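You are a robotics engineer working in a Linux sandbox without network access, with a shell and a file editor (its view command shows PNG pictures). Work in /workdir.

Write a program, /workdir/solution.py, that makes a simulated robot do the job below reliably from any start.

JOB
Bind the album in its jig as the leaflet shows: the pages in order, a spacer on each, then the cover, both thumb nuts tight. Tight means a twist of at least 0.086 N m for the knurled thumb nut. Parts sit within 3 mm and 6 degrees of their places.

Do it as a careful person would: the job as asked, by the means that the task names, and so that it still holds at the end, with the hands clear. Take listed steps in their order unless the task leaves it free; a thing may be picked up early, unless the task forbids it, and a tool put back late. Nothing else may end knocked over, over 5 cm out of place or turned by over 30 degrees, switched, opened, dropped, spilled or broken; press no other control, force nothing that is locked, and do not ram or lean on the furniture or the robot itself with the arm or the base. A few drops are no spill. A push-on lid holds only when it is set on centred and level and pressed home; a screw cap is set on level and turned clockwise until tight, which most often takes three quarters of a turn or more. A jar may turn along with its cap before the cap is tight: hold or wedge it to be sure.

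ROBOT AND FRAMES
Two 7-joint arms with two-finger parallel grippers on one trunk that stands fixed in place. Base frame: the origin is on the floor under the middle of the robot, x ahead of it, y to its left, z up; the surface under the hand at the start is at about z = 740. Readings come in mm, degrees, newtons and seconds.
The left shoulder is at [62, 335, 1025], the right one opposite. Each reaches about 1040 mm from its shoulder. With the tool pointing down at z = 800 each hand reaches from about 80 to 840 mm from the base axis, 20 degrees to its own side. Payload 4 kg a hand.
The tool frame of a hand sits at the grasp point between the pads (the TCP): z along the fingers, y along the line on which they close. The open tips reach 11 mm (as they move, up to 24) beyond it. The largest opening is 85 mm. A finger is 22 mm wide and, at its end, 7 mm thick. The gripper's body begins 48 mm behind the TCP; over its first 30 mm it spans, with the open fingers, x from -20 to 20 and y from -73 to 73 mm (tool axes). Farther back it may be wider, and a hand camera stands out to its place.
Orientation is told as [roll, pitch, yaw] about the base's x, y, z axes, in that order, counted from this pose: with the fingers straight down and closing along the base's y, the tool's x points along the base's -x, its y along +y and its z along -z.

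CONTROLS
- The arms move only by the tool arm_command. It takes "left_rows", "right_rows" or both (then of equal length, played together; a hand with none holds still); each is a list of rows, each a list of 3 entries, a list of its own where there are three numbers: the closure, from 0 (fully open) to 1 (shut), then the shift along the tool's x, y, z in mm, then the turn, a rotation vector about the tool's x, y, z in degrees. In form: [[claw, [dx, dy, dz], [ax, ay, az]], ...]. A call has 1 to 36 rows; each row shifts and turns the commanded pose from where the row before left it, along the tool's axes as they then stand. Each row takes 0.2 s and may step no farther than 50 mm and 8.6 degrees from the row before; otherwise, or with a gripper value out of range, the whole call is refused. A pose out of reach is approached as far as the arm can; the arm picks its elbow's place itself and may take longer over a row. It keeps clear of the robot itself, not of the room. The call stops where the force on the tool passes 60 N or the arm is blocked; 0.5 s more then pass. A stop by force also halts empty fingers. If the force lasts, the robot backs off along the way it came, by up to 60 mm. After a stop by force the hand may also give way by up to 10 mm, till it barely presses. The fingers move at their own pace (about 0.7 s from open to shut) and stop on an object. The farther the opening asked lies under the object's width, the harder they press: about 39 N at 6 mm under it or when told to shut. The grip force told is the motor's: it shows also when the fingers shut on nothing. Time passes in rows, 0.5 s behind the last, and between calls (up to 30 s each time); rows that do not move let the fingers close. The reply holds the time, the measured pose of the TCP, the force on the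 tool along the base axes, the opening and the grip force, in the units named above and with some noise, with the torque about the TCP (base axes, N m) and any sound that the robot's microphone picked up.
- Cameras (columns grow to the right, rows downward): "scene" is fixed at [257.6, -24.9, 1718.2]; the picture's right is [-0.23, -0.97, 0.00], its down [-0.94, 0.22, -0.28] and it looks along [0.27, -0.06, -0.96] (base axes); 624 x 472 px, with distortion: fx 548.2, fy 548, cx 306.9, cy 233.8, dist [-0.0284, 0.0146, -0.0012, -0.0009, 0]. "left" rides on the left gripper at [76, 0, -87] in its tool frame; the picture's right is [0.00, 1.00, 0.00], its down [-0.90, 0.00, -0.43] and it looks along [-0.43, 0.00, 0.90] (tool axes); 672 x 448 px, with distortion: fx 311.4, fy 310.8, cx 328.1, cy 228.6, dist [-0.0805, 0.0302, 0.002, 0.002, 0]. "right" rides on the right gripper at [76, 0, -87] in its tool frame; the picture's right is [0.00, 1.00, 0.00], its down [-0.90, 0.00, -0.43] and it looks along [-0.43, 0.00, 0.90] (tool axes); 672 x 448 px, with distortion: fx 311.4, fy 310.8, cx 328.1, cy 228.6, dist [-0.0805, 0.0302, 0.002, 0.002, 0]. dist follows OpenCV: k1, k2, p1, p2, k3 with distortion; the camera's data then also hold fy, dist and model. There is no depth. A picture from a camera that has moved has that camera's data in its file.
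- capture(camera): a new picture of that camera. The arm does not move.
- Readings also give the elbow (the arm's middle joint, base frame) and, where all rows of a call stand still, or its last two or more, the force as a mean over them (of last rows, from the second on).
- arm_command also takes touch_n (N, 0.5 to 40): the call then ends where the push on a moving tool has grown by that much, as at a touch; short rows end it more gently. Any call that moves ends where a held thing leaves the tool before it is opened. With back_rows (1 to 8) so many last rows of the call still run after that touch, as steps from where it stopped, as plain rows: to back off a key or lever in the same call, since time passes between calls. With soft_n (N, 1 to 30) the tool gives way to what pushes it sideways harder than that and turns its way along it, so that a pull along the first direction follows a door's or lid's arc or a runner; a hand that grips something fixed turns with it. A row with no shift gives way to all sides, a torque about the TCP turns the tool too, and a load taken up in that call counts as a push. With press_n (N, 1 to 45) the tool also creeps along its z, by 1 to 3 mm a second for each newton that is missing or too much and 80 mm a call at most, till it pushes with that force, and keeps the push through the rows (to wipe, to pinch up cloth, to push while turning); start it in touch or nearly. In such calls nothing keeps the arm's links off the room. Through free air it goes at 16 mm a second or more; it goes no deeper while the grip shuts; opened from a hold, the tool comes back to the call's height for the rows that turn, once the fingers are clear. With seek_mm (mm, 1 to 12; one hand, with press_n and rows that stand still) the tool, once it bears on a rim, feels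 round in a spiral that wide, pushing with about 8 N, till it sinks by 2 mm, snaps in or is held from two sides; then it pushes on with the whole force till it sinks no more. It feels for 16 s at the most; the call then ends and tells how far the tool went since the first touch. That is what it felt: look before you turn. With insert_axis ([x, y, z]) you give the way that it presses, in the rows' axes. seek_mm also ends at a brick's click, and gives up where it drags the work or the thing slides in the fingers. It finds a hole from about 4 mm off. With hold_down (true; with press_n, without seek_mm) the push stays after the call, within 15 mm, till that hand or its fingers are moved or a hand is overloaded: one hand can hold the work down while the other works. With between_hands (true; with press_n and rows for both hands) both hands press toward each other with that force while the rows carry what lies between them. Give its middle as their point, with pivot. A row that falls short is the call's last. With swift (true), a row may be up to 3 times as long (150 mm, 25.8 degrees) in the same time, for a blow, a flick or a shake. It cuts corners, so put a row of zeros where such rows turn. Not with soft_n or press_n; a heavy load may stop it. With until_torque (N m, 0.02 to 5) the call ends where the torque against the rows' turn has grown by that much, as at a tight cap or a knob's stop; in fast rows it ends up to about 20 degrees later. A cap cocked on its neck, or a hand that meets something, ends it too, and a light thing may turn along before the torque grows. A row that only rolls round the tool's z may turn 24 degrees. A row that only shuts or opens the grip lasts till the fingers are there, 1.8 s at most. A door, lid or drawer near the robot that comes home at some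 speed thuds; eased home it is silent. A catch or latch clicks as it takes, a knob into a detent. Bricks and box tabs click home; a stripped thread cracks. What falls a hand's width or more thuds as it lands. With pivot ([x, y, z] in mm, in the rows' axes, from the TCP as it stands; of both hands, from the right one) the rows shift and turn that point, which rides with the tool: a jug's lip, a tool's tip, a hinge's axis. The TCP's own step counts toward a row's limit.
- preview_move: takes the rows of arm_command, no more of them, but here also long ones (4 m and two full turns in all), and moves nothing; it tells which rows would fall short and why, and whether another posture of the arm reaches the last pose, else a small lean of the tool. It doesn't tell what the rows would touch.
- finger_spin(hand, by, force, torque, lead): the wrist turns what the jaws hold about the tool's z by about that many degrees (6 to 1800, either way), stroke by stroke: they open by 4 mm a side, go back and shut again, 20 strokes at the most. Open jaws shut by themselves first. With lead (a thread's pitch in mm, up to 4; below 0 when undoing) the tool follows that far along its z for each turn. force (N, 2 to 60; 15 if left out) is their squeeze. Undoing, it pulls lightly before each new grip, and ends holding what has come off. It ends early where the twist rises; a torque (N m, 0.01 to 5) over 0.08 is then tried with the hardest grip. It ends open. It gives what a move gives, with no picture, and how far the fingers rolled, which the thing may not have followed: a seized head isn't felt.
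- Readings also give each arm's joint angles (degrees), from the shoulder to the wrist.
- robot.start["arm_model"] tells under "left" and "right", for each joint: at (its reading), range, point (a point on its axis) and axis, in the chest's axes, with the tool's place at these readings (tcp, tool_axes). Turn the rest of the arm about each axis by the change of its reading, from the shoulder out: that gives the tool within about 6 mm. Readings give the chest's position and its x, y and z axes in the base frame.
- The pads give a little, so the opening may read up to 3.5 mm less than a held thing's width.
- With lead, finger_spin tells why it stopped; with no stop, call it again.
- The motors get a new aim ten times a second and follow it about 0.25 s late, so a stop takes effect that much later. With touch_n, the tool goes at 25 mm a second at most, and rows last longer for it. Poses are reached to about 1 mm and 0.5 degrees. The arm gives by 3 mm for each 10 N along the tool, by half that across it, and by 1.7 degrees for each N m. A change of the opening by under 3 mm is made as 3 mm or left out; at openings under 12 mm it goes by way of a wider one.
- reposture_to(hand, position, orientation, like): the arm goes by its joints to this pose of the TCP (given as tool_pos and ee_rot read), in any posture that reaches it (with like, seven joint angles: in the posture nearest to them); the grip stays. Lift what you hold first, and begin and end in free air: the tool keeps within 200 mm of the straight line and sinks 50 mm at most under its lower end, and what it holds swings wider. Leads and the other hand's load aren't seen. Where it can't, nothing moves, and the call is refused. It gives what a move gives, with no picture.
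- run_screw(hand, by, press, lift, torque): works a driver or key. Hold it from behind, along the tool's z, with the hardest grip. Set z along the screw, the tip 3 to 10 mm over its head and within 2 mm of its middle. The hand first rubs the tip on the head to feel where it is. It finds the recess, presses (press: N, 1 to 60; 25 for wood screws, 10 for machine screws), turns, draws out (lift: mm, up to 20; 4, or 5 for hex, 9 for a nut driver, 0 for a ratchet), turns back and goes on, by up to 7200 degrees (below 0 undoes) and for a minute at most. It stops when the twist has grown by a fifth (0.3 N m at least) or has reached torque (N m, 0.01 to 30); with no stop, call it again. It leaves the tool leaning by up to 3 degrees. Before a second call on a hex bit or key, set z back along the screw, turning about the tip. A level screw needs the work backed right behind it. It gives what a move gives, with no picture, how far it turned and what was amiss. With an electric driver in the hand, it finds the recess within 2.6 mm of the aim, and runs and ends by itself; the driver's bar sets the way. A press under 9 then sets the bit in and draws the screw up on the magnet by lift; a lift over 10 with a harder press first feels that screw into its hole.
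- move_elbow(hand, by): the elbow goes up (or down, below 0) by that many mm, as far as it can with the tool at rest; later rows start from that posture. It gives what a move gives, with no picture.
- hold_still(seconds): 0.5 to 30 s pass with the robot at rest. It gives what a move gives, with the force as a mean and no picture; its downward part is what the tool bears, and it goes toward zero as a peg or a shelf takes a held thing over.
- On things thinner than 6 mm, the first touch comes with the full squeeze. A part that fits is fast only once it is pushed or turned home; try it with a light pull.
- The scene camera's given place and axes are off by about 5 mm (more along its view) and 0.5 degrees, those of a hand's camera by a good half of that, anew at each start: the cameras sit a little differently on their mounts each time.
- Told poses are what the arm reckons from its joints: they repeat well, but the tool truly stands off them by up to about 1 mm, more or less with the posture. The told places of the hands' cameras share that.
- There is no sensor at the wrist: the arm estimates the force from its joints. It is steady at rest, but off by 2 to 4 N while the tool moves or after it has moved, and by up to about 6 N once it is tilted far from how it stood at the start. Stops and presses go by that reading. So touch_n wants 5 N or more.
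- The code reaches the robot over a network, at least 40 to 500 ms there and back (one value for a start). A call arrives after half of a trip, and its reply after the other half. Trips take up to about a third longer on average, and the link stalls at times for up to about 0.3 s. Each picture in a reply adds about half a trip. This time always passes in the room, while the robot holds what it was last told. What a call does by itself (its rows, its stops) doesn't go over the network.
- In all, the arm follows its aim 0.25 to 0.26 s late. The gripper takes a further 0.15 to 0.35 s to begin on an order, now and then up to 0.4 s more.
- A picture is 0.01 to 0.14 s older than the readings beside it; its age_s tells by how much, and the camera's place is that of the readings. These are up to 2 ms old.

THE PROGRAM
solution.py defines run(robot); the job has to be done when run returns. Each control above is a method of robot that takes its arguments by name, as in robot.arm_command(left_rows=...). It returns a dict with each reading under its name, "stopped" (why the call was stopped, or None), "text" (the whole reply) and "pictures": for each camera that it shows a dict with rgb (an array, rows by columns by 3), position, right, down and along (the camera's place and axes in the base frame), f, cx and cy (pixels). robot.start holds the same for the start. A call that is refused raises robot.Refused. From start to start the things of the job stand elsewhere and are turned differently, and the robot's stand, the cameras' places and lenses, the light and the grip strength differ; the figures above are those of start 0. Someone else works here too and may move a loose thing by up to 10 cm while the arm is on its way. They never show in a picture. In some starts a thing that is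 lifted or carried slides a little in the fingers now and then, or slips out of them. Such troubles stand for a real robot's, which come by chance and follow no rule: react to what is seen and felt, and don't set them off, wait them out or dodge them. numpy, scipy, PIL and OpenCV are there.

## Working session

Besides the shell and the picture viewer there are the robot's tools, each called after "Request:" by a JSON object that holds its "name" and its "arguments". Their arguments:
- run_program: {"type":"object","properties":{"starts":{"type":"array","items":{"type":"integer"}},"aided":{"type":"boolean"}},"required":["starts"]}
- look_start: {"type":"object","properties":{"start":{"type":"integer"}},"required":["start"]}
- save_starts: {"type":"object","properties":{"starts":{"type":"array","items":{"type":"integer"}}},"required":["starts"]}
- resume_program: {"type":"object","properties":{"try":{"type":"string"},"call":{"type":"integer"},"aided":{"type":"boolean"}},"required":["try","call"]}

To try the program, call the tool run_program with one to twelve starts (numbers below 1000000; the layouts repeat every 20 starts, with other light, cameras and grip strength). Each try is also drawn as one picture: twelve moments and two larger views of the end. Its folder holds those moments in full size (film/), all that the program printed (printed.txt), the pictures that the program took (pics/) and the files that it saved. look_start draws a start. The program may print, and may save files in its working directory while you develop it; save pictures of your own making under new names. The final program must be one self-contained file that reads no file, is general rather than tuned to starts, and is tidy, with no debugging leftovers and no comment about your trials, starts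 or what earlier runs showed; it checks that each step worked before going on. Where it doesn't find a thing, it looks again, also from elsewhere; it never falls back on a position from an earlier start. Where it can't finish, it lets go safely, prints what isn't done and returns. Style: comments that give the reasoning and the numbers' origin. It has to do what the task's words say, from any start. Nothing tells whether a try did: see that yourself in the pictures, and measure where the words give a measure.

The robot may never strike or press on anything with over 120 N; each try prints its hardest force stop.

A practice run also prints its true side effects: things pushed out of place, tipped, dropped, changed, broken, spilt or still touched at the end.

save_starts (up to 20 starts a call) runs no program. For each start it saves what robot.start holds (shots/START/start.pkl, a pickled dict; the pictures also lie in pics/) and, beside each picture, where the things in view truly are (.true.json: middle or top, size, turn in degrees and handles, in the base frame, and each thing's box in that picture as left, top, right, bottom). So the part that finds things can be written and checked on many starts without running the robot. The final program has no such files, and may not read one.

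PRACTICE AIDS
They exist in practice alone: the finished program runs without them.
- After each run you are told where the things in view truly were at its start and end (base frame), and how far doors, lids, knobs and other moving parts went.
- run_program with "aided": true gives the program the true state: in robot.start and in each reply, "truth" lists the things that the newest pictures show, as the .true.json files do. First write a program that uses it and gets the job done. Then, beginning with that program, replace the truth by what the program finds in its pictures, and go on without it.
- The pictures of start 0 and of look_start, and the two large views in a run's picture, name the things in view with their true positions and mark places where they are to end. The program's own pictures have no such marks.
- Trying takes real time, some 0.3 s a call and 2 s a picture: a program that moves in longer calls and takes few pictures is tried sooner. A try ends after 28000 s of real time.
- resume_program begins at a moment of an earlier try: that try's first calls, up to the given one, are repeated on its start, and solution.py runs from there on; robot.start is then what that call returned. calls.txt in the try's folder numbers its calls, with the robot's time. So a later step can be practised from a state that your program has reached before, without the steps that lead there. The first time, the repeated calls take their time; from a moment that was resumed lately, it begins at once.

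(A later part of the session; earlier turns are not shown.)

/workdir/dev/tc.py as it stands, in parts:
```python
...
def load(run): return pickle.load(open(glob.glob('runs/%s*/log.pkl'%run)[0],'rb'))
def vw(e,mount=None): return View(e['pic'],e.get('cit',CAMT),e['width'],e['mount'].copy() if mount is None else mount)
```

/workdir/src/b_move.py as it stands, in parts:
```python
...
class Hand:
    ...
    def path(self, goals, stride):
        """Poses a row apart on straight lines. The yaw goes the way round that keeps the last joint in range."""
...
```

```bash
cd /workdir && sed -n 330,760p src/c_job.py
```

```text
    def is_in_line(self, pose):
        """Are both holes of a part at this pose where the posts belong?"""
        return all(apart(pose @ shift(u), self.post(u)) < 3 for u in (-POST_U, POST_U))

    def is_home(self, part, pose):
        """Is the part seen round the posts and felt to lie on the stack?"""
        if not self.is_in_line(pose):
            return False
        seat = self.stack_top + part.thickness
        # A picture tells the height to some 3 mm only. A firmer second touch frees a part that has jammed.
        return any(self.feel_height(place(self.jig), max(seat, pose[2, 3]), seat, force) < seat + 1.5
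                   for force in (TOUCH, 2 * TOUCH))

    def stack(self, part):
        """One go at getting the part onto the posts; true once it is found lying there."""
        pose, view, hand = self.locate(part)
        if self.is_home(part, pose):
            self.stacked.append(part)
            return True
        self.pick_part(hand, part, pose, view)
        self.thread_on_posts(hand, part)
        return False

    # ---- nuts

    def inspect_nut(self, _, guess):
        """Two pictures: one from straight above for the nut's outline, one from beside that for its height."""
        hand = self.right
        eye = place(at_height(guess, self.post_top + 150))
        pairs = [(hand.camera_at(eye, pointing(yaw, lean)), shift(y=step))
                 for yaw, lean in ((0, 11), (90, 11), (150, 11), (0, 30)) for step in (70, -70)]
        goal, step = next((pair for pair in pairs if hand.reaches(pair[0], pair[0] @ pair[1])), pairs[-1])
        self.bring(hand, goal)
        above = hand.look()
        hand.move(goal @ step)
        aside = hand.look()
        sightings = [pose for _, pose in self.sight(above, NUT, place(guess), 125)]
        # The guess itself comes first: a glint may hide a nut from the rough search.
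        for rough in [guess, *sorted(sightings, key=lambda pose: apart(pose, guess))]:
            pose = fit_nut(above, aside, place(rough))
            if pose is not None and all(apart(pose, self.post(u)) > 10 for u in self.fastened):
                return pose, above, hand
        return None

    def pick_nut(self, pose, view):
        """Grip a nut across its knurl where the fingers have most room, and lift it; gives the lean used."""
        hand = self.right
        leans, shifts, below = (0, 15, -15, 28), (0,), NUT_HEIGHT / 2
        if on_its_side(pose):
            yaw = TIPPING_YAW + half_turn(2 * (heading(pose @ turn(y=-90)) - TIPPING_YAW)) / 2
            yaws, shifts, below = (yaw, yaw - 180), (0, -6, 6), NUT_RADIUS
        elif tilt(pose) > 90:
            yaws, leans = (TIPPING_YAW, 0, -90, 180), (-15,)
        else:
            yaws = (0, 30, -30, 60, -60, 90)
        floor = ("mat", "plate") if self.floor_under(place(pose)) == self.mat_z else ("wood", "cream")

        def goal(yaw, lean, along):
            tool = shift(*place(pose)) @ pointing(yaw, lean) @ shift(along + lean / 7, 0, -fingertip(NUT_WIDTH))
            return raised(tool, pose[2, 3] - below + 1.5 - tip_height(tool, NUT_WIDTH))

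        costs = {}
        for option in product(yaws, leans, shifts):
            tool, (yaw, lean, along) = goal(*option), option
            if self.can_take(hand, tool, raised(tool, 60)):
                costs[option] = (self.clutter(view, tool, NUT_WIDTH + 10, floor) + self.failed_grips.count(option)
                                 + 0.02 * yaws.index(yaw) + 0.3 * leans.index(lean) + 0.005 * abs(along))
        if not costs:
            raise Setback("a nut lies out of reach")
        choice = min(costs, key=costs.get)
        self.failed_grips.append(choice)
        self.close_in(hand, goal(*choice), pose, NUT_WIDTH, pose[2, 3] + below)
        self.failed_grips.pop()
        hand.load[1, 3] = 0   # the fingers have centred it
        self.rise(hand)
        return choice[1]

    def gauge_nut(self):
        """Note where the held nut is: a touch on the cover gives its height, a picture then the rest."""
        hand = self.right
        standing = level(carry(self.jig, (0, 0, 0))) @ pointing(STROKE_YAW) @ shift(*-place(hand.load))
        standing = raised(standing, self.stack_top + NUT_HEIGHT / 2 - self.jig[2, 3])
        hand.move(at_height(standing, hand.pose[2, 3]), stride=35)
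        hand.move(raised(standing, 8), stride=15)
        if not hand.feel(raised(standing, -OVERTRAVEL)):
            raise Setback("the held nut does not meet the cover")
        view = hand.look()
        blob = view.brass_blob(place(at_height(view.tool @ hand.load, self.stack_top + NUT_HEIGHT / 2)))
        if blob is None:
            raise Setback("the nut is not seen in the hand")
        hand.load = inverse(view.tool) @ level(blob.middle)
        hand.load[1, 3] = 0

    def set_nut_on_post(self, u):
        """Lower the held nut till it has sunk over the post's tip; gives the height of its foot."""
        hand = self.right
        for aim in AIMS:
            self.gauge_nut()
            on_tip = self.post(u) @ shift(*aim, NUT_HEIGHT / 2) @ pointing(STROKE_YAW) @ shift(*-place(hand.load))
            above = raised(on_tip, 4)
            hand.move(at_height(hand.pose, above[2, 3]), stride=15)
            hand.move(above, stride=15, within=EXACT)
            touched = hand.feel(raised(on_tip, -NUT_ENTRY - OVERTRAVEL))
            sunk = on_tip[2, 3] - hand.pose[2, 3]
            if touched and sunk > NUT_ENTRY / 2:
                return self.post_top - sunk
            hand.move(above, stride=10)
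        raise Setback("the nut does not go onto the post")

    def round_nut(self, u, foot):
        """Bring the open fingers round the nut on this post, with the wrist wound back for a stroke."""
        hand = self.right
        goal = at_height(self.post(u), foot + TIPS_OVER_FOOT + fingertip(NUT_WIDTH)) @ pointing(STROKE_YAW)
        if apart(hand.pose, goal) > 4 or hand.pose[2, 3] > goal[2, 3] + 4:
            self.rise(hand)
            self.bring(hand, at_height(goal, self.post_top + NUT_HEIGHT + 35), NUT_WIDTH + 10)
        else:
            # A row that only rolls may be long, so the way back is rolled first.
            hand.play([(0, 0, 0, 0, 0, -20)] * int((STROKE_YAW - tool_yaw(hand.pose)) % 360 // 20))
        hand.move(goal, stride=12, within=1.0)

    def run_down(self, u, foot):
        """Long strokes of the wrist bring a nut whose foot is at this height to within a turn of the cover."""
        hand = self.right
        advance = STROKE / 360 * THREAD_PITCH
        rows = int(STROKE / 20)
        while foot - advance > self.stack_top + 0.4:
            if not hand.holding:
                self.round_nut(u, foot)
                hand.grip(at_height(self.post(u), foot + NUT_HEIGHT / 2), NUT_WIDTH)
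            if hand.play(STILL + [(0, 0, 0, 0, 0, STROKE / rows)] * rows, press_n=HOLD_DOWN):
                raise Setback("a stroke on the nut was stopped")
            foot -= advance
            hand.open(NUT_WIDTH + 10)
        hand.open(NUT_WIDTH + 10)

    def tighten(self, u):
        """The robot's own strokes feel the twist best. They cannot push, but a lead well over the pitch does."""
        hand = self.right
        for _ in range(8):
            self.round_nut(u, self.stack_top)
            stopped = hand.note(self.robot.finger_spin(hand=hand.name, by=180, force=18, torque=TIGHT, lead=3))
            hand.open(NUT_WIDTH + 10)
            if stopped and "torque" in stopped:
                self.rise(hand)
                return True
        raise Setback("the nut does not come tight")

    def nut_foot(self, u):
        """The height of the foot of the nut on this post, felt on its top."""
        return self.feel_height(place(self.post(u)), self.post_top + NUT_HEIGHT, self.stack_top + NUT_HEIGHT) - NUT_HEIGHT

    def fasten(self, u):
        """One go at getting a nut tight on this post; true once it is."""
        pose, view, _ = self.locate(NUT)
        if tilt(pose) < 45 and apart(pose, self.post(u)) < 3:
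            foot = self.nut_foot(u)
        else:
            lean = self.pick_nut(pose, view)
            if tilt(pose) > 45:
                # Let go at this lean, it falls a quarter turn on: from its cap to its side, from there to an end.
                self.lay_down(self.right, pointing(TIPPING_YAW, 55))
                return False
            if lean:
                self.lay_down(self.right, pointing(0, lean))   # where it can be taken upright
                return False
            foot = self.set_nut_on_post(u)
        self.last_seen = at_height(self.post(u), foot + NUT_HEIGHT / 2)
        self.run_down(u, foot)
        self.tighten(u)
        # A cocked nut resists too, but it stands high.
        if self.nut_foot(u) > self.stack_top + 1.5:
            raise Setback("the nut is not down on the cover")
        self.fastened.append(u)
        return True

    def seat_album(self):
        """True if the album is seen in the jig. If it has turned out along with a nut, it is lifted back by that nut."""
        home = self.last_seen = at_height(self.jig, self.stack_top)
        pose, _, _ = self.locate(ALBUM)
        if self.is_in_line(pose):
            return True
        hand, pose = self.right, level(place(at_height(pose, self.stack_top)), heading(pose))
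        goal = pose @ shift(self.fastened[0], 0, TIPS_OVER_FOOT + fingertip(NUT_WIDTH)) @ DOWN
        self.bring(hand, raised(goal, 40))
        self.close_in(hand, goal, pose, NUT_WIDTH, self.stack_top + NUT_HEIGHT)
        seated = home @ inverse(hand.load)
        hand.move(raised(hand.pose, 10), raised(seated, 10), stride=10, within=EXACT)
        hand.feel(raised(seated, -OVERTRAVEL))
        hand.open(NUT_WIDTH + 10)
        return False

    # ---- the whole

    def free_spot(self, hand, attitude):
        """The barest place on the mat in front of the row that this hand reaches so, and the right one upright."""
        patch = np.array([(u, v, 0) for u in range(-60, 61, 6) for v in range(-45, 46, 6)])

        def worth(spot):
            bare = [view.sample(view.likeness["mat"], view.project(carry(spot, patch))[None]) > 0.1 for view in self.overviews]
            over = shift(*place(raised(spot, 30)))
            return np.max(bare, 0).mean() + hand.reaches(over @ attitude) + self.right.reaches(over @ DOWN) - apart(spot, hand.pose) / 20000

        return place(max((self.jig @ shift(MAT_U[0] + 70, v, -BACK_OVER_MAT) for v in range(-240, 241, 40)), key=worth))

    def lay_down(self, hand, attitude):
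        """Set the load on a free spot, with the tool in this attitude, and let go."""
        self.rise(hand)
        attitude = shift(*-place(attitude)) @ attitude
        down = shift(*self.free_spot(hand, attitude)) @ attitude
        down = raised(down, self.mat_z - tip_height(down, hand.load_width))
        hand.move(at_height(down, hand.pose[2, 3]), stride=35)
        hand.move(raised(down, 15), stride=15)
        hand.feel(raised(down, -1))
        self.last_seen = hand.pose @ hand.load
        hand.open(hand.load_width + 10)
        self.rise(hand)

    def withdraw(self):
        """Make ready for a new try: hands up, arms in a good posture, and what is held laid down."""
        for hand in (self.left, self.right):
            if hand.load is not None:
                load = hand.pose @ hand.load
                on_posts = load[2, 3] < self.post_top + 3 and min(apart(load, self.post(u)) for u in (-POST_U, 0, POST_U)) < 2
                if on_posts or not hand.holding:
                    self.last_seen = at_height(load, self.mat_z + RAIL_OVER_MAT)
                    hand.open(hand.load_width + 10)
            if hand.astray or hand.twisted:
                hand.take_posture()
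            if hand.load is not None:
                self.lay_down(hand, hand.pose)
            if self.jig is not None:
                self.rise(hand)

    def insist(self, step, *subject):
        """Repeat a step, each time from a fresh look, till it is seen to be done."""
        self.last_seen, self.failed_grips = None, []
        for _ in range(TRIES):
            try:
                self.withdraw()
                if step(*subject):
                    return
            except (Setback, self.robot.Refused) as setback:
                print(f"Trying again: {setback}.")
        raise Setback("a step failed too often")

    def bind(self):
        self.insist(self.find_jig)
        self.insist(self.calibrate_left)
        for part in LEAFLET_ORDER:
            self.insist(self.stack, part)
        # Both nuts are tightened a second time, as each may have eased the other.
        for step, u in product((self.fasten, self.tighten), (POST_U, -POST_U)):
            self.insist(step, u)
            self.insist(self.seat_album)

    def leave(self):
        """Let go of everything and lift both hands clear, whatever has gone before."""
        with suppress(Setback, self.robot.Refused):
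            self.withdraw()
        for hand in (self.left, self.right):
            with suppress(Setback, self.robot.Refused):
                hand.open(hand.reading("width") + 10)
                hand.move(raised(hand.pose, 60), hand.park)


def run(robot):
    job = Job(robot)
    try:
        job.bind()
        print("The album is bound.")
    except Setback as reason:
        undone = [part.name for part in LEAFLET_ORDER[len(job.stacked):]] + ["thumb nut"] * (2 - len(job.fastened))
        print(f"Stopped, as {reason}. Not done: {', '.join(undone) or 'the last check of the nuts'}.")
    finally:
        job.leave()
```

```bash
cd /workdir && cat dev/debug.py && cat dev/tc.py && cat dev/ed.py && ls && ls runs 2>/dev/null | tail -30
```

```text
# ======== development wrapper (not part of the final program)
import pickle, traceback, time as _time
np.set_printoptions(precision=2, suppress=True, linewidth=200)
LOG = []; JOB = []
def _six(T): return np.r_[place(T), Rotation.from_matrix(T[:3, :3]).as_rotvec(degrees=True)]
_out = open('trace.txt', 'w')
def say(*a): print(*a, file=_out, flush=True)
def _fmt(x):
    if isinstance(x, np.ndarray): return str(_six(x) if x.shape == (4, 4) else x)
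    if isinstance(x, tuple): return '(' + ' '.join(_fmt(i) for i in x if not isinstance(i, (View, Hand))) + ')'
    if isinstance(x, float): return '%.2f' % x
    return str(getattr(x, 'name', x if not isinstance(x, (View, list)) else ''))
def _wrap(cls, name, args=True):
    f = getattr(cls, name)
    def g(self, *a, **k):
        try: r = f(self, *a, **k)
        except Exception as e:
            say('%.0f' % JOB[0].right.readings['t'], name, 'RAISED', e); raise
        say('%.0f' % JOB[0].right.readings['t'], name, _fmt(a) if args else '', '->', _fmt(r), *(['load', _fmt(h.load)] for h in (JOB[0].left, JOB[0].right) if h.load is not None)); return r
    setattr(cls, name, g)
for _n in 'find_jig calibrate_left survey inspect_part inspect_nut pick_part see_in_hand thread_on_posts is_home feel_height stack pick_nut gauge_nut set_nut_on_post run_down tighten fasten lay_down seat_album leave'.split():
    if hasattr(Job, _n): _wrap(Job, _n, _n in ('inspect_part', 'inspect_nut', 'stack', 'feel_height', 'run_down', 'tighten'))
_note = Hand.note
def note(self, r):
    s = _note(self, r)
    if 'fingers rolled' in r['text']: say('   spin', [l for l in r['text'].split('\n') if 'rolled' in l or 'sound' in l], bool(s))
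    elif 'sound' in r['text'] or 'heard' in r['text']: say('   SOUND', [l for l in r['text'].split('\n') if 'sound' in l or 'heard' in l])
    if s: say('   stop', self.name, s[:90], self.reading('tool_pos'), self.reading('ft_force'), self.reading('moment'), self.reading('width'))
    return s
Hand.note = note
def look(self):
    r = self.robot.capture(camera=self.name); pic = r['pictures'][self.name]
    LOG.append(dict(t=self.readings['t'], hand=self.name, pic=pic, tool=self.pose, cit=self.camera_in_tool, load=self.load, width=self.reading('width'), mount=self.mount.copy(), truth=r.get('truth'),
                    jig=JOB[0].jig, n=len(JOB[0].stacked), by=traceback.extract_stack()[-2].name))
    say('   look', len(LOG) - 1, self.name, [round(q) for q in self.reading('joint angles')])
    return View(pic, self.camera_in_tool, self.reading('width'), self.mount)
Hand.look = look
_fit = fit
def fit(views, shape, *a, **k):
    r = _fit(views, shape, *a, **k)
    if k.get('calibrate'): say('   calib', _six(r[0]), '%.2f' % r[1], views[0].mount)
    else: say('   fit', shape.name, _six(r[0]), '%.2f' % r[1])
    return r
_blob = View.brass_blob
def blob(self, near):
    b = _blob(self, near); say('   blob', b and '%s %.1f %.1f %.0f' % b); return b
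View.brass_blob = blob
_move = Hand.move
def move(self, *goals, **k):
    t = self.readings['t']
    try: _move(self, *goals, **k)
    except Setback as e:
        say('   MOVE FAILED', e, 'goal', _six(goals[-1]), 'at', _six(self.pose), 'miss %.1f' % self.miss(goals[-1]), self.reading('joint angles')); raise
Hand.move = move
_init = Job.__init__
def init(self, robot): _init(self, robot); JOB.append(self)
Job.__init__ = init
_run = run
def run(robot):
    t0 = _time.time()
    try: _run(robot)
    finally:
        pickle.dump(LOG, open('log.pkl', 'wb')); say('real s', _time.time() - t0)
import sys,json,glob,pickle,time; sys.path.insert(0,'src'); sys.path.insert(0,'dev')
from a_see import *
from mont import mont
def tool(r,h):
    T=shift(*r[h+'_tool_pos']); T[:3,:3]=Rotation.from_euler('xyz',r[h+'_ee_rot'],degrees=True).as_matrix()@np.diag([-1.,1,-1]); return T
def shots(which=None):
  for s in which or sorted(int(d.split('/')[1]) for d in glob.glob('shots/*/start.pkl')):
    S=pickle.load(open('shots/%d/start.pkl'%s,'rb'))
    T=sum([json.load(open(f))['things'] for f in glob.glob('shots/%d/pics/*.true.json'%s)],[])
    jig=[np.array(t['centre'][:2]) for t in T if t['name']=='back cover'][0]
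    nuts=list({tuple(t['centre']) for t in T if 'nut' in t['name']})
    for h in ('left','right'):
        yield '%d%s'%(s,h[0]),View(S['pictures'][h],CAMT,85,np.zeros(6)),jig,nuts
np.set_printoptions(precision=2,suppress=True,linewidth=170)
CAMT=shift(76,0,-87); CAMT[:3,:3]=Rotation.from_matrix(np.array([[0,1,0],[-0.9,0,-0.43],[-0.43,0,0.9]]).T).as_matrix()
def mkview(pic,w,mount):
    return View(pic,CAMT,w,mount)
def six(T): return np.r_[place(T),Rotation.from_matrix(T[:3,:3]).as_rotvec(degrees=True)]
def draw(v,sh,T,s=3,pad=25):
    im=cv2.resize((v.rgb*(0.6+0.4*v.free[...,None]))[...,::-1].clip(0,255).astype(np.uint8),None,fx=s,fy=s,interpolation=cv2.INTER_CUBIC)
    P=v.project(carry(T,sh.edges(place(inverse(T)@v.camera()))[0])); m=v.match(sh,T,1)
    for q in P: cv2.circle(im,tuple(((q+.5)*s-.5).round().astype(int).tolist()),1,(255,0,0),-1)
    r=((v.project(carry(T,m[0]))-m[1])*m[2]).sum(1)/m[3]
    for q,e in zip(m[1],r): cv2.circle(im,tuple(((q+.5)*s-.5).round().astype(int).tolist()),1,(0,255,0) if abs(e)<2.5 else (0,0,255),-1)
    a=np.maximum(P.min(0)-pad,0).astype(int)*s; b=(P.max(0)+pad).astype(int)*s
    return im[a[1]:b[1],a[0]:b[0]]
def load(run): return pickle.load(open(glob.glob('runs/%s*/log.pkl'%run)[0],'rb'))
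def vw(e,mount=None): return View(e['pic'],e.get('cit',CAMT),e['width'],e['mount'].copy() if mount is None else mount)
class Ed:
    def __init__(self,p): self.p=p; self.s=open(p).read()
    def rep(self,a,b):
        assert self.s.count(a)==1,(self.s.count(a),a)
        self.s=self.s.replace(a,b); return self
    def between(self,a,b,new):
        i=self.s.index(a); j=self.s.index(b,i) if b else len(self.s); self.s=self.s[:i]+new+self.s[j:]; return self
    def save(self): open(self.p,'w').write(self.s)
dev
mk.sh
pics
runs
shots
solution.py
src
start0
025_start102
025_start103
025_start106
025_start108
025_start110
025_start111
025_start112
025_start113
025_start114
025_start115
025_start116
026_start115
027_start115
028_start115
029_start115
030_start115
031_start115
032_start115
033_start115
033_start117
033_start118
033_start119
033_start120
033_start121
033_start122
033_start123
033_start124
033_start125
033_start126
033_start129
```

```bash
cd /workdir && grep -n "feel_height" runs/033_start129/trace.txt | head -20; echo; grep -n -v "^   look\|^   fit" runs/033_start129/trace.txt | sed -n 1,80p | cut -c1-230
```

```text
8:52 feel_height ([ 518.61 -129.17  759.99] 765.00 750.00) -> 759.64
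40:123 feel_height ([ 518.58 -110.18  759.63] 762.00 761.63 6.00) -> 761.25
61:152 feel_height ([ 518.58 -110.18  759.63] 781.63 764.63 6.00) -> 780.35
63:161 feel_height ([ 518.58 -110.18  759.63] 781.63 764.63 12.00) -> 764.27
84:198 feel_height ([ 518.58 -110.18  759.63] 767.30 766.63 6.00) -> 766.26
109:241 feel_height ([ 518.58 -110.18  759.63] 776.75 769.63 6.00) -> 769.16
129:274 feel_height ([ 518.58 -110.18  759.63] 772.02 771.63 6.00) -> 770.92
149:310 feel_height ([ 518.58 -110.18  759.63] 778.63 774.63 6.00) -> 773.91
169:343 feel_height ([ 518.58 -110.18  759.63] 779.02 777.63 6.00) -> 776.75
221:667 feel_height ([ 554.6  -110.14  785.61] 797.63 789.63) -> 789.23
247:890 feel_height ([ 482.6  -110.25  785.66] 797.63 789.63) -> 789.25

6:   calib [ 518.58 -110.17  760.      0.02    0.02    0.09] 0.95 [ 0.97  0.85 -1.65 -0.    0.08  0.01]
7:   stop right stopped in row 9 (right hand): the force on the tool changed by as much as was asked; the  [519.2, -129.3, 783.7] [-0.9, 0.0, 1.5] [0.17, -0.2, -0.09] 0.0
8:52 feel_height ([ 518.61 -129.17  759.99] 765.00 750.00) -> 759.64
9:   calib [ 518.58 -110.18  759.63    0.03    0.04    0.09] 0.95 [ 0.98  0.71 -1.34  0.    0.08  0.01]
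10:52 find_jig  -> True
13:   calib [ 518.58 -110.18  759.63    0.03    0.04    0.09] 0.96 [ 0.46  1.54  3.08 -0.09  0.12 -0.03]
14:62 calibrate_left  -> True
17:75 survey  -> None
20:81 inspect_part (pink page [ 516.91 -327.26  759.55    0.      0.      0.  ]) -> ([ 518.21 -328.16  760.01    0.11    0.33    1.66])
21:81 is_home  -> False
22:90 pick_part  -> None ['load', '[  -0.4   -19.     14.99 -180.      0.1    -0.31]']
25:90 see_in_hand  -> None ['load', '[   1.5   -18.65   15.24 -179.93    0.18   -0.82]']
28:93 see_in_hand  -> None ['load', '[   1.35  -18.65   15.27 -179.97    0.21   -0.69]']
29:   stop right stopped in row 5 (right hand): the force on the tool changed by as much as was asked; the  [517.1, -128.7, 802.3] [-2.2, -1.3, 0.1] [0.27, -0.11, 0.01] 54.0
32:102 see_in_hand  -> None ['load', '[  1.37 -18.66  15.29 180.    -0.19   0.73]']
33:   stop right stopped in row 9 (right hand): the force on the tool changed by as much as was asked; the  [517.3, -128.8, 794.1] [-0.2, -1.5, -0.3] [0.35, -0.01, -0.07] 54.0
34:114 thread_on_posts  -> None
35:114 stack (pink page) -> False
38:115 inspect_part (pink page [ 518.58 -110.18  761.63    0.03    0.04    0.09]) -> ([ 517.78 -109.6   762.      0.07    0.15    0.81])
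39:   stop right stopped in row 7 (right hand): the force on the tool changed by as much as was asked; the  [519.4, -110.3, 785.3] [-1.4, -0.5, 0.8] [0.09, -0.06, 0.02] 0.0
40:123 feel_height ([ 518.58 -110.18  759.63] 762.00 761.63 6.00) -> 761.25
41:123 is_home  -> True
42:123 stack (pink page) -> True
45:124 inspect_part (spacer [516.32  68.74 759.76   0.     0.     0.  ]) -> ([518.58  67.92 761.3   -0.23  -0.16   0.17])
46:124 is_home  -> False
47:133 pick_part  -> None ['load', '[   0.24    0.     17.09 -180.     -0.05    0.31]']
50:133 see_in_hand  -> None ['load', '[   2.25    0.39   17.43 -179.9     0.66    0.53]']
53:136 see_in_hand  -> None ['load', '[   2.59    0.44   16.73 -179.79    0.48    1.3 ]']
54:   stop right stopped in row 8 (right hand): the force on the tool changed by as much as was asked; the  [517.4, -109.8, 797.9] [1.6, -0.9, 0.6] [0.2, -0.27, 0.06] 15.8
55:143 thread_on_posts  -> None
56:143 stack (spacer) -> False
59:145 inspect_part (spacer [ 518.58 -110.18  764.63    0.03    0.04    0.09]) -> ([ 517.12 -109.66  781.63    1.39    0.9    -0.  ])
60:   stop right stopped in row 7 (right hand): the force on the tool changed by as much as was asked; the  [518.6, -110.3, 804.4] [-1.4, -1.6, 0.5] [0.14, -0.13, -0.03] 0.0
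61:152 feel_height ([ 518.58 -110.18  759.63] 781.63 764.63 6.00) -> 780.35
62:   stop right stopped in row 16 (right hand): the force on the tool changed by as much as was asked; the [519.1, -110.0, 788.3] [-1.1, -0.5, 0.5] [0.16, -0.16, -0.02] 0.0
63:161 feel_height ([ 518.58 -110.18  759.63] 781.63 764.63 12.00) -> 764.27
64:161 is_home  -> True
65:161 stack (spacer) -> True
68:164 inspect_part (green page [516.32 163.74 759.76   0.     0.     0.  ]) -> ([519.11 164.68 759.99   0.01   0.27  -1.87])
69:164 is_home  -> False
70:173 pick_part  -> None ['load', '[   0.34  -23.     12.63 -179.8    -0.1     0.31]']
73:173 see_in_hand  -> None ['load', '[   1.91  -22.61   12.06 -178.41    0.25    0.15]']
76:176 see_in_hand  -> None ['load', '[   1.91  -22.61   12.04 -178.48    0.27    0.2 ]']
77:   stop right stopped in row 9 (right hand): the force on the tool changed by as much as was asked; the  [517.1, -132.2, 792.0] [-1.4, -1.8, 1.0] [0.19, -0.24, -0.09] 61.9
78:188 thread_on_posts  -> None
79:188 stack (green page) -> False
82:190 inspect_part (green page [ 518.58 -110.18  766.63    0.03    0.04    0.09]) -> ([ 517.69 -109.4   767.3     0.42    0.93   -0.06])
83:   stop right stopped in row 7 (right hand): the force on the tool changed by as much as was asked; the  [519.1, -109.8, 790.3] [-0.8, -2.0, 1.1] [0.29, -0.01, 0.07] 0.0
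84:198 feel_height ([ 518.58 -110.18  759.63] 767.30 766.63 6.00) -> 766.26
85:198 is_home  -> True
86:198 stack (green page) -> True
89:201 inspect_part (spacer [ 516.91 -425.26  759.55    0.      0.      0.  ]) -> ([ 519.26 -427.02  761.55    0.1    -0.22    0.14])
90:201 is_home  -> False
91:211 pick_part  -> None ['load', '[ -0.78   0.    17.95 179.9    0.09  -0.31]']
94:211 see_in_hand  -> None ['load', '[   1.14    0.39   18.26 -180.     -0.09   -0.03]']
97:214 see_in_hand  -> None ['load', '[  1.24   0.39  18.13 179.99   0.05  -0.08]']
98:   stop right stopped in row 5 (right hand): the force on the tool changed by as much as was asked; the  [517.2, -110.1, 806.8] [-0.9, -0.7, 0.3] [0.21, -0.19, 0.01] 15.8
101:220 see_in_hand  -> None ['load', '[  1.2    0.38  18.12 179.88  -0.02  -0.09]']
102:   stop right stopped in row 8 (right hand): the force on the tool changed by as much as was asked; the  [518.2, -109.7, 798.9] [-0.5, -1.0, 1.7] [0.42, -0.14, 0.07] 15.8
103:232 thread_on_posts  -> None
104:232 stack (spacer) -> False
107:234 inspect_part (spacer [ 518.58 -110.18  769.63    0.03    0.04    0.09]) -> ([ 518.94 -109.92  776.75   -1.27   -5.15    0.34])
108:   stop right stopped in row 10 (right hand): the force on the tool changed by as much as was asked; the [518.6, -109.9, 793.2] [-1.7, -0.5, 1.0] [0.25, -0.04, -0.06] 0.0
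109:241 feel_height ([ 518.58 -110.18  759.63] 776.75 769.63 6.00) -> 769.16
110:241 is_home  -> True
111:241 stack (spacer) -> True
114:244 inspect_part (yellow page [516.32  16.74 759.76   0.     0.     0.  ]) -> ([518.17  17.65 759.97   0.2    0.23   1.09])
115:244 is_home  -> False
116:253 pick_part  -> None ['load', '[ -0.43 -19.    14.27 179.9   -0.14   0.16]']
119:253 see_in_hand  -> None ['load', '[   1.53  -18.61   14.63 -179.73   -0.14   -0.33]']
122:256 see_in_hand  -> None ['load', '[   1.49  -18.63   14.66 -179.77   -0.16   -0.32]']
123:264 thread_on_posts  -> None
124:264 stack (yellow page) -> False
127:267 inspect_part (yellow page [ 518.58 -110.18  771.63    0.03    0.04    0.09]) -> ([ 517.36 -108.76  772.02    0.01    0.6     0.07])
128:   stop right stopped in row 7 (right hand): the force on the tool changed by as much as was asked; the  [518.2, -110.7, 795.0] [-0.9, -0.4, 1.0] [0.15, -0.09, -0.01] 0.0
129:274 feel_height ([ 518.58 -110.18  759.63] 772.02 771.63 6.00) -> 770.92
130:274 is_home  -> True
131:274 stack (yellow page) -> True
134:278 inspect_part (spacer [516.32 218.74 759.76   0.     0.     0.  ]) -> ([518.44 220.72 761.37   0.61  -0.08   0.13])
135:278 is_home  -> False
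```

```bash
cd /workdir && for r in 025_start114 023_start105; do grep -n "calib" runs/$r/trace.txt | cut -c1-200; done; for r in runs/033_*; do grep "calib " $r/trace.txt | tail -1 | cut -c1-200; done
```

```text
6:   calib [569.97 -60.98 759.99  -0.    -0.     0.01] 0.96 [-0.63 -0.31 -2.71  0.   -0.02  0.01]
9:   calib [569.98 -60.98 759.74  -0.    -0.     0.01] 0.96 [-0.62 -0.4  -2.49  0.01 -0.02  0.01]
13:   calib [569.98 -60.98 759.74   0.    -0.     0.01] 0.78 [ 0.23 -1.07  7.25  0.14 -0.05  0.02]
14:64 calibrate_left  -> True
6:   calib [ 670.8  -160.14  759.99    0.     -0.04    0.13] 0.95 [ 0.93  0.29 -3.01 -0.09  0.03 -0.01]
9:   calib [ 670.79 -160.14  760.35    0.     -0.06    0.13] 0.95 [ 0.92  0.43 -3.31 -0.1   0.03 -0.01]
121:   calib [ 670.79 -160.14  760.35    0.     -0.06    0.13] 0.52 [-2.5   0.72 -1.46 -0.07 -0.11 -0.03]
122:241 calibrate_left  -> None
   calib [ 519.9  -161.44  759.47   -0.01    0.      0.07] 0.94 [-0.68  0.28  2.84  0.    0.04  0.03]
   calib [670.98 -60.95 759.87   0.    -0.03   0.11] 0.94 [ 0.16  0.79  0.87 -0.07  0.03 -0.18]
   calib [569.41 -60.73 759.71  -0.    -0.03  -0.14] 0.96 [ 1.98 -1.08  3.08  0.05 -0.04 -0.05]
   calib [570.07 -60.73 760.13   0.01  -0.04   0.1 ] 0.95 [ 0.8   1.85 -4.57 -0.15  0.1   0.  ]
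   calib [519.93 -60.46 759.67   0.01   0.02   0.15] 1.00 [-3.02 -1.9  -3.45  0.03 -0.12 -0.12]
   calib [469.67 -61.63 759.86   0.     0.01   0.37] 0.90 [ 3.8   2.79  3.5  -0.21  0.22 -0.16]
   calib [ 620.56 -110.37  760.05   -0.01   -0.02   -0.21] 0.95 [ 0.74 -0.49 -1.31  0.1   0.06  0.1 ]
   calib [ 519.67 -111.59  759.87    0.03    0.02    0.03] 0.95 [ 1.95 -1.93  8.03  0.16 -0.02 -0.13]
   calib [ 519.64 -110.58  759.79    0.     -0.01    0.28] 0.85 [-1.37 -1.94 -1.35  0.09  0.02 -0.01]
   calib [ 670.52 -160.94  759.74   -0.01   -0.     -0.16] 0.90 [ 2.74 -1.05 -3.23  0.    0.22  0.16]
   calib [669.84 -61.26 759.77  -0.    -0.02  -0.21] 0.91 [ 3.5  -1.43 -2.81  0.04  0.24  0.16]
   calib [ 518.58 -110.18  759.63    0.03    0.04    0.09] 0.96 [ 0.46  1.54  3.08 -0.09  0.12 -0.03]
```

```bash
cd /workdir && grep -n "" runs/033_start117/trace.txt | sed -n 10,130p | cut -c1-190; cat dev/t21.py; cat dev/t22.py
```

```text
10:54 find_jig  -> True
11:   look 4 left [34, 64, -7, 43, 15, 64, -42]
12:   look 5 left [29, 57, -9, 52, 16, 63, -40]
13:   calib [670.98 -60.95 759.87   0.    -0.03   0.11] 0.94 [ 0.16  0.79  0.87 -0.07  0.03 -0.18]
14:67 calibrate_left  -> True
15:   look 6 right [-13, 18, -28, 93, 14, 57, -20]
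16:   look 7 right [38, 44, -24, 50, 29, 81, -57]
17:83 survey  -> None
18:   look 8 right [6, 69, -56, 47, 51, 82, 136]
19:92 inspect_part (pink page [ 671.66  -97.04  759.85   -0.     -0.   -180.  ]) -> None
20:   look 9 right [-8, 55, -25, 64, 22, 65, -16]
21:   fit pink page [ 670.41 -278.86  760.68    0.22   -0.44    1.53] 1.00
22:99 inspect_part (pink page [ 672.38 -278.04  759.84    0.      0.      0.  ]) -> ([ 670.41 -278.86  760.68    0.22   -0.44    1.53])
23:99 is_home  -> False
24:110 pick_part  -> None ['load', '[   0.01  -19.     14.42 -180.     -0.42    0.16]']
25:   look 10 right [-8, 56, -26, 65, 24, 64, -16]
26:   fit pink page [ 671.22 -278.95  795.94   -0.1    -0.29    1.68] 0.99
27:110 see_in_hand  -> None ['load', '[ -1.6  -18.83  15.21 179.95   0.07  -0.45]']
28:   look 11 right [14, 63, -24, 49, 22, 72, -32]
29:   fit pink page [671.85 -61.01 795.69   0.13  -0.27  -0.03] 0.97
30:114 see_in_hand  -> None ['load', '[ -1.79 -18.8   15.1  179.94   0.03  -0.61]']
31:   stop right stopped in row 5 (right hand): the force on the tool changed by as much as was asked; the  [673.2, -79.5, 803.0] [-0.6, 0.1, 1.3] [-0.1, -0.1, -0.04] 54.0
32:   look 12 right [14, 64, -24, 48, 22, 72, -32]
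33:   fit pink page [672.59 -61.41 793.67  -0.25  -0.08   0.37] 1.00
34:126 see_in_hand  -> None ['load', '[ -1.8  -18.78  15.34 179.87   0.03  -0.69]']
35:   stop right stopped in row 5 (right hand): the force on the tool changed by as much as was asked; the  [672.8, -79.6, 802.5] [-1.0, 1.0, 2.1] [-0.1, -0.11, 0.06] 54.0
36:   look 13 right [14, 64, -24, 47, 21, 73, -32]
37:   fit pink page [673.55 -61.34 794.97  -0.07   0.33  -0.1 ] 1.00
38:138 see_in_hand  -> None ['load', '[ -1.76 -18.81  15.34 179.71   0.01  -0.6 ]']
39:   stop right stopped in row 6 (right hand): the force on the tool changed by as much as was asked; the  [673.9, -79.8, 803.0] [-0.9, 0.1, 1.0] [-0.07, -0.17, -0.02] 54.0
40:   look 14 right [14, 63, -23, 49, 21, 72, -32]
41:   fit pink page [671.32 -60.52 795.43  -0.01  -0.08   0.42] 0.94
42:146 see_in_hand  -> None ['load', '[ -1.79 -18.81  15.11 179.9    0.06  -0.64]']
43:157 thread_on_posts  -> None
44:157 stack (pink page) -> False
45:   look 15 right [14, 61, -23, 48, 20, 73, -32]
46:   fit pink page [671.13 -60.35 762.41   0.25  -0.65   0.17] 0.95
47:159 inspect_part (pink page [670.98 -60.95 761.87   0.    -0.03   0.11]) -> ([671.13 -60.35 762.41   0.25  -0.65   0.17])
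48:   stop right stopped in row 7 (right hand): the force on the tool changed by as much as was asked; the  [671.7, -60.9, 785.8] [-0.2, 0.0, 2.0] [-0.21, -0.04, 0.03] 0.0
49:168 feel_height ([670.98 -60.95 759.87] 762.41 761.87 6.00) -> 761.75
50:168 is_home  -> True
51:168 stack (pink page) -> True
52:   look 16 right [38, 63, -11, 44, 27, 60, -53]
53:   fit spacer [670.83 117.12 762.     3.37  -1.18   0.15] 0.97
54:172 inspect_part (spacer [671.66 117.96 759.85   0.     0.     0.  ]) -> ([670.83 117.12 762.     3.37  -1.18   0.15])
55:172 is_home  -> False
56:183 pick_part  -> None ['load', '[ -0.85   0.    20.08 179.01  -0.31  18.73]']
57:   look 17 right [34, 66, -17, 39, 24, 64, -48]
58:   fit spacer [670.57 116.28 797.91   3.23  -0.58  -0.07] 0.96
59:183 see_in_hand  -> None ['load', '[ -2.48   0.08  20.76 178.74  -0.03  19.79]']
60:   look 18 right [18, 54, -18, 68, 26, 50, -42]
61:   fit spacer [672.37 -60.4  795.09   0.01   0.19   0.2 ] 0.84
62:186 see_in_hand  -> None ['load', '[ -2.63   0.1   21.2  178.81  -0.07  20.4 ]']
63:   stop right stopped in row 6 (right hand): the force on the tool changed by as much as was asked; the  [669.7, -60.1, 809.3] [-0.8, 0.2, 2.7] [0.0, 0.03, -0.01] 16.0
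64:   look 19 right [18, 54, -17, 68, 26, 50, -42]
65:   fit spacer [672.31 -61.83 795.38  -0.19  -0.97  -0.02] 0.87
66:199 see_in_hand  -> None ['load', '[  -2.52    0.09   20.5  -179.      0.06  -18.79]']
67:   stop right stopped in row 6 (right hand): the force on the tool changed by as much as was asked; the  [668.7, -60.1, 808.5] [-0.7, 1.1, 1.0] [-0.2, -0.13, -0.09] 16.0
68:   look 20 right [18, 55, -17, 66, 25, 52, -41]
69:   fit spacer [673.31 -60.46 794.77   0.1    0.28  -0.12] 0.88
70:208 see_in_hand  -> None ['load', '[  -2.63    0.11   20.9  -178.71   -0.13  -19.2 ]']
71:   stop right stopped in row 6 (right hand): the force on the tool changed by as much as was asked; the  [670.2, -61.0, 809.3] [-1.0, -0.2, 2.0] [-0.02, 0.01, -0.03] 16.0
72:   look 21 right [18, 54, -17, 67, 25, 51, -42]
73:   fit spacer [671.62 -60.91 795.39  -0.16   0.55  -0.15] 0.83
74:220 see_in_hand  -> None ['load', '[ -2.63   0.06  21.25 178.8    0.08  20.03]']
75:230 thread_on_posts  -> None
76:230 stack (spacer) -> False
77:   look 22 right [18, 53, -18, 66, 24, 54, -40]
78:   fit spacer [670.91 -60.99 764.36  -0.56   0.44  -0.23] 0.79
79:233 inspect_part (spacer [670.98 -60.95 764.87   0.    -0.03   0.11]) -> ([670.91 -60.99 764.36  -0.56   0.44  -0.23])
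80:   stop right stopped in row 6 (right hand): the force on the tool changed by as much as was asked; the  [670.9, -60.4, 788.5] [-1.0, 0.0, 1.5] [-0.04, -0.08, -0.04] 0.0
81:242 feel_height ([670.98 -60.95 759.87] 764.87 764.87 6.00) -> 764.45
82:242 is_home  -> True
83:242 stack (spacer) -> True
84:   look 23 right [7, 68, -50, 47, 46, 80, 138]
85:   fit green page [749.09 -48.72 762.08  11.15   0.68  96.53] 0.36
86:   fit green page [759.73 -49.16 749.5   14.13   5.65  97.76] 0.63
87:   fit green page [733.45 -52.79 778.46  10.53   5.7   93.69] 0.41
88:   fit green page [754.27 -50.05 755.32  10.78  10.49  90.4 ] 0.56
89:   fit green page [775.39 -49.55 732.94   9.56   4.76  94.42] 0.55
90:   fit green page [732.61 -52.37 778.31  13.08  15.09  87.8 ] 0.56
91:   fit green page [747.46 -49.68 763.46  17.64   1.68  97.13] 0.43
92:   fit green page [754.51 -42.82 754.92  10.22  10.78  89.64] 0.67
93:   fit green page [740.18 -49.18 771.95  11.83   9.44  84.92] 0.32
94:   fit green page [754.93 -46.07 769.86  23.81  21.63  91.49] 0.57
95:   fit green page [763.57 -46.75 761.45  22.3   21.49  89.92] 0.59
96:   fit green page [721.23 -51.94 789.97  17.72  13.88  93.71] 0.63
97:   fit green page [752.72 -48.57 758.26   7.73   0.96  94.54] 0.39
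98:   fit green page [766.43 -47.75 743.76   7.33  -3.96  96.95] 0.38
99:   fit green page [739.71 -49.13 765.23  31.56  33.93  85.33] 0.48
100:250 inspect_part (green page [ 671.66  -97.04  759.85   -0.     -0.   -180.  ]) -> ([754.51 -42.82 754.92  10.22  10.78  89.64])
101:250 inspect_part RAISED the green page lies out of reach
102:250 stack RAISED the green page lies out of reach
103:   look 24 left [-5, 66, -21, 38, 7, 76, 85]
104:   fit green page [670.89 213.05 760.11   0.02  -0.35  -2.1 ] 1.00
105:263 inspect_part (green page [769.66 252.96 759.85   0.     0.   -90.  ]) -> ([670.89 213.05 760.11   0.02  -0.35  -2.1 ])
106:   look 25 left [18, 46, 8, 79, -5, 43, -8]
107:   fit green page [671.88 213.69 760.35   0.36  -0.35  -2.12] 1.00
108:267 inspect_part (green page [670.89 213.05 760.11   0.02  -0.35  -2.1 ]) -> ([671.88 213.69 760.35   0.36  -0.35  -2.12])
109:267 is_home  -> False
110:278 pick_part  -> None ['load', '[  -1.31  -23.     13.84 -178.9    -0.02  -18.96]']
111:   look 26 left [18, 48, 8, 80, -5, 41, -8]
112:   fit green page [671.86 213.59 797.35   0.25  -0.05  -2.16] 0.96
113:278 see_in_hand  -> None ['load', '[  -1.9   -22.88   14.56 -178.55   -0.12  -18.93]']
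114:   look 27 left [41, 65, 13, 42, -5, 63, -35]
115:   fit green page [671.39 -61.16 795.52  -0.17  -0.26   0.13] 0.99
116:282 see_in_hand  -> None ['load', '[  -1.88  -22.85   14.42 -178.53   -0.16  -18.73]']
117:296 thread_on_posts  -> None
118:296 stack (green page) -> False
119:   look 28 right [14, 52, -21, 68, 28, 53, -41]
120:   fit green page [670.7  -60.56 767.52  -0.47  -0.55   0.22] 0.91
121:306 inspect_part (green page [670.98 -60.95 766.87   0.    -0.03   0.11]) -> ([670.7  -60.56 767.52  -0.47  -0.55   0.22])
122:   stop right stopped in row 7 (right hand): the force on the tool changed by as much as was asked; the  [670.5, -60.6, 790.4] [-2.1, 0.1, 2.1] [-0.11, -0.29, -0.04] 0.0
123:316 feel_height ([670.98 -60.95 759.87] 767.52 766.87 6.00) -> 766.36
124:316 is_home  -> True
125:316 stack (green page) -> True
126:   look 29 right [-15, 54, -24, 64, 21, 65, -9]
127:   fit spacer [ 671.2  -378.03  762.15   -0.29   -1.16    0.02] 0.99
128:320 inspect_part (spacer [ 672.38 -376.04  759.84    0.      0.      0.  ]) -> ([ 671.2  -378.03  762.15   -0.29   -1.16    0.02])
129:320 is_home  -> False
130:332 pick_part  -> None ['load', '[ -0.     0.    17.36 179.8   -0.51   0.  ]']
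import sys; sys.path.insert(0,'dev')
from tc import *
rows=pickle.load(open('dev/colours.pkl','rb'))
for m in ('green','cream','pink','yellow','brown','teal','plate'):
    R=[r for r in rows if r[2]==m]; g=np.array([np.exp(r[3][2])-8 for r in R]); d=np.array([log_colour(r[4])-r[3] for r in R]); lk=np.array([r[5] for r in R]); rgb=np.array([r[4] for r in R])
    print(m,MATERIALS[m][0])
    for a,b in ((0,110),(110,135),(135,160),(160,180),(180,200),(200,256)):
        k=(g>=a)&(g<b)
        if k.sum() and (m in('green','cream') or a in(110,160,180,200)): print('  ',a,k.sum(),d[k].mean(0),d[k].std(0),rgb[k].mean(0).round(),'lk %.2f min %.2f'%(lk[k].mean(),lk[k].min()))
import glob,re,sys,numpy as np,collections
S=collections.defaultdict(list)
for d in sorted(sum([glob.glob('runs/%s_*'%a) for a in sys.argv[1:]],[])):
    best=0; jig=None
    for l in open(d+'/trace.txt'):
        if l.startswith('   look'): best=0
        elif l.startswith('   calib'):
            n=re.findall(r'-?\d+\.\d*',l); jig=np.array(n[:2],float); S['calib'].append((float(n[6]),d[5:]))
        elif l.startswith('   fit'): best=max(best,float(l.split()[-1]))
        elif ' inspect_part ' in l and 'RAISED' not in l:
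            r=l.split('->')[1]; name=l.split('(')[1].split('[')[0].strip()
            if 'None' in r: S['none'].append((best,d[5:]+name)); continue
            p=np.array(re.findall(r'-?\d+\.\d*',r)[:2],float)
            S[('on ' if np.linalg.norm(p-jig)<3 else 'free ')+name.split()[-1]].append((best,d[5:]))
        elif ' see_in_hand ' in l: S['hand'].append((best,d[5:]))
        elif ' feel_height ' in l and 'RAISED' not in l:
            n=re.findall(r'-?\d+\.\d*',l)
            if len(n)==7: S['felt'].append((round(float(n[6])-float(n[4]),2),d[5:])); S['-felt'].append((-round(float(n[6])-float(n[4]),2),d[5:]))
for k,v in S.items(): v.sort(); print(k,len(v),'med',v[len(v)//2][0],' '.join('%s:%s'%(a,b.replace('_start','/')) for a,b in v[:5]))
```

```bash
cd /workdir && cat dev/mont.py; cat > dev/t23.py <<'E'
import sys; sys.path.insert(0,'dev')
from tc import *
L=load('033_start117')
ims=[]
for i in (6,7,8,23):
    v=vw(L[i]); print(i,np.exp(v.mat[2])-8,[np.percentile(v.rgb,q,axis=(0,1)) for q in (90,99,99.9)])
    ims+= [v.rgb[...,::-1].clip(0,255).astype(np.uint8), np.dstack([v.likeness['mat'],v.likeness['green'],v.likeness['pink']]).clip(0,1).__mul__(255).astype(np.uint8)]
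cv2.imwrite('pics/over117.png',np.vstack([np.hstack(ims[k:k+2]) for k in range(0,8,2)])[::2,::2].repeat(1,0))
E
python3 dev/t23.py
```

```text
import cv2,numpy as np,sys
def mont(ims,out,cols=2,scale=1.):
    ims=[cv2.imread(i) if isinstance(i,str) else i for i in ims]
    h=max(i.shape[0] for i in ims);w=max(i.shape[1] for i in ims)
    ims=[cv2.copyMakeBorder(i,0,h-i.shape[0],0,w-i.shape[1],0) for i in ims]
    while len(ims)%cols: ims.append(ims[0]*0)
    m=np.vstack([np.hstack(ims[i:i+cols]) for i in range(0,len(ims),cols)])
    cv2.imwrite(out,cv2.resize(m,None,fx=scale,fy=scale,interpolation=cv2.INTER_CUBIC if scale>1 else cv2.INTER_AREA))
if __name__=='__main__': mont(sys.argv[4:],sys.argv[1],int(sys.argv[2]),float(sys.argv[3]))
6 169.51384 [array([231.48, 198.34, 190.57], dtype=float32), array([254.77, 254.43, 248.24], dtype=float32), array([254.99, 254.97, 254.  ], dtype=float32)]
7 204.65579 [array([254.43, 254.27, 228.35], dtype=float32), array([254.97, 254.96, 254.32], dtype=float32), array([255.  , 255.  , 254.94], dtype=float32)]
8 161.18277 [array([253.91, 243.17, 195.42], dtype=float32), array([254.94, 254.79, 252.85], dtype=float32), array([255.  , 254.98, 254.86], dtype=float32)]
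23 170.51973 [array([253.76, 243.63, 203.53], dtype=float32), array([254.94, 254.8 , 253.9 ], dtype=float32), array([255.  , 254.98, 254.9 ], dtype=float32)]
```

View /workdir/pics/over117.png

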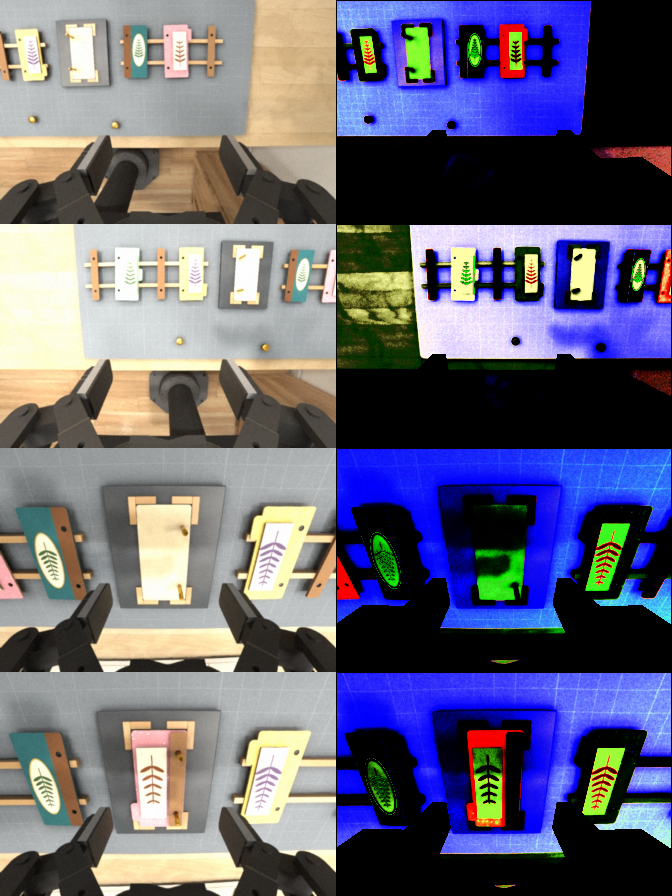

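```bash
cd /workdir && nproc && python3 - <<'E'
import sys; sys.path.insert(0,'dev')
from tc import *
L=load('033_start117')
print(L[7]['by'],L[7]['n'],[ (t['name'],t.get('centre')) for t in L[7]['truth']][:30])
print([ (i,e['by']) for i,e in enumerate(L)][:12])
E
```

```text
2
overlook 0 [('pink album page', [670.0, -302.0, 760.0]), ('spacer strip', [670.0, 117.0, 759.0]), ('green album page', [670.0, 191.0, 760.0]), ('spacer strip', [670.0, 270.0, 759.0]), ('yellow album page', [670.0, 44.0, 760.0]), ('spacer strip', [670.0, -378.0, 759.0]), ('front cover', [670.0, -205.0, 759.0]), ('knurled thumb nut', [513.0, 72.0, 754.0]), ('knurled thumb nut', [497.0, -147.0, 754.0]), ('album project board', [630.0, -80.0, 750.0]), ('back cover', [670.0, -80.0, 771.0])]
[(0, 'overlook'), (1, 'measure_jig'), (2, 'measure_jig'), (3, 'measure_jig'), (4, 'calibrate_left'), (5, 'calibrate_left'), (6, 'overlook'), (7, 'overlook'), (8, 'inspect_part'), (9, 'inspect_part'), (10, 'see_in_hand'), (11, 'see_in_hand')]
```

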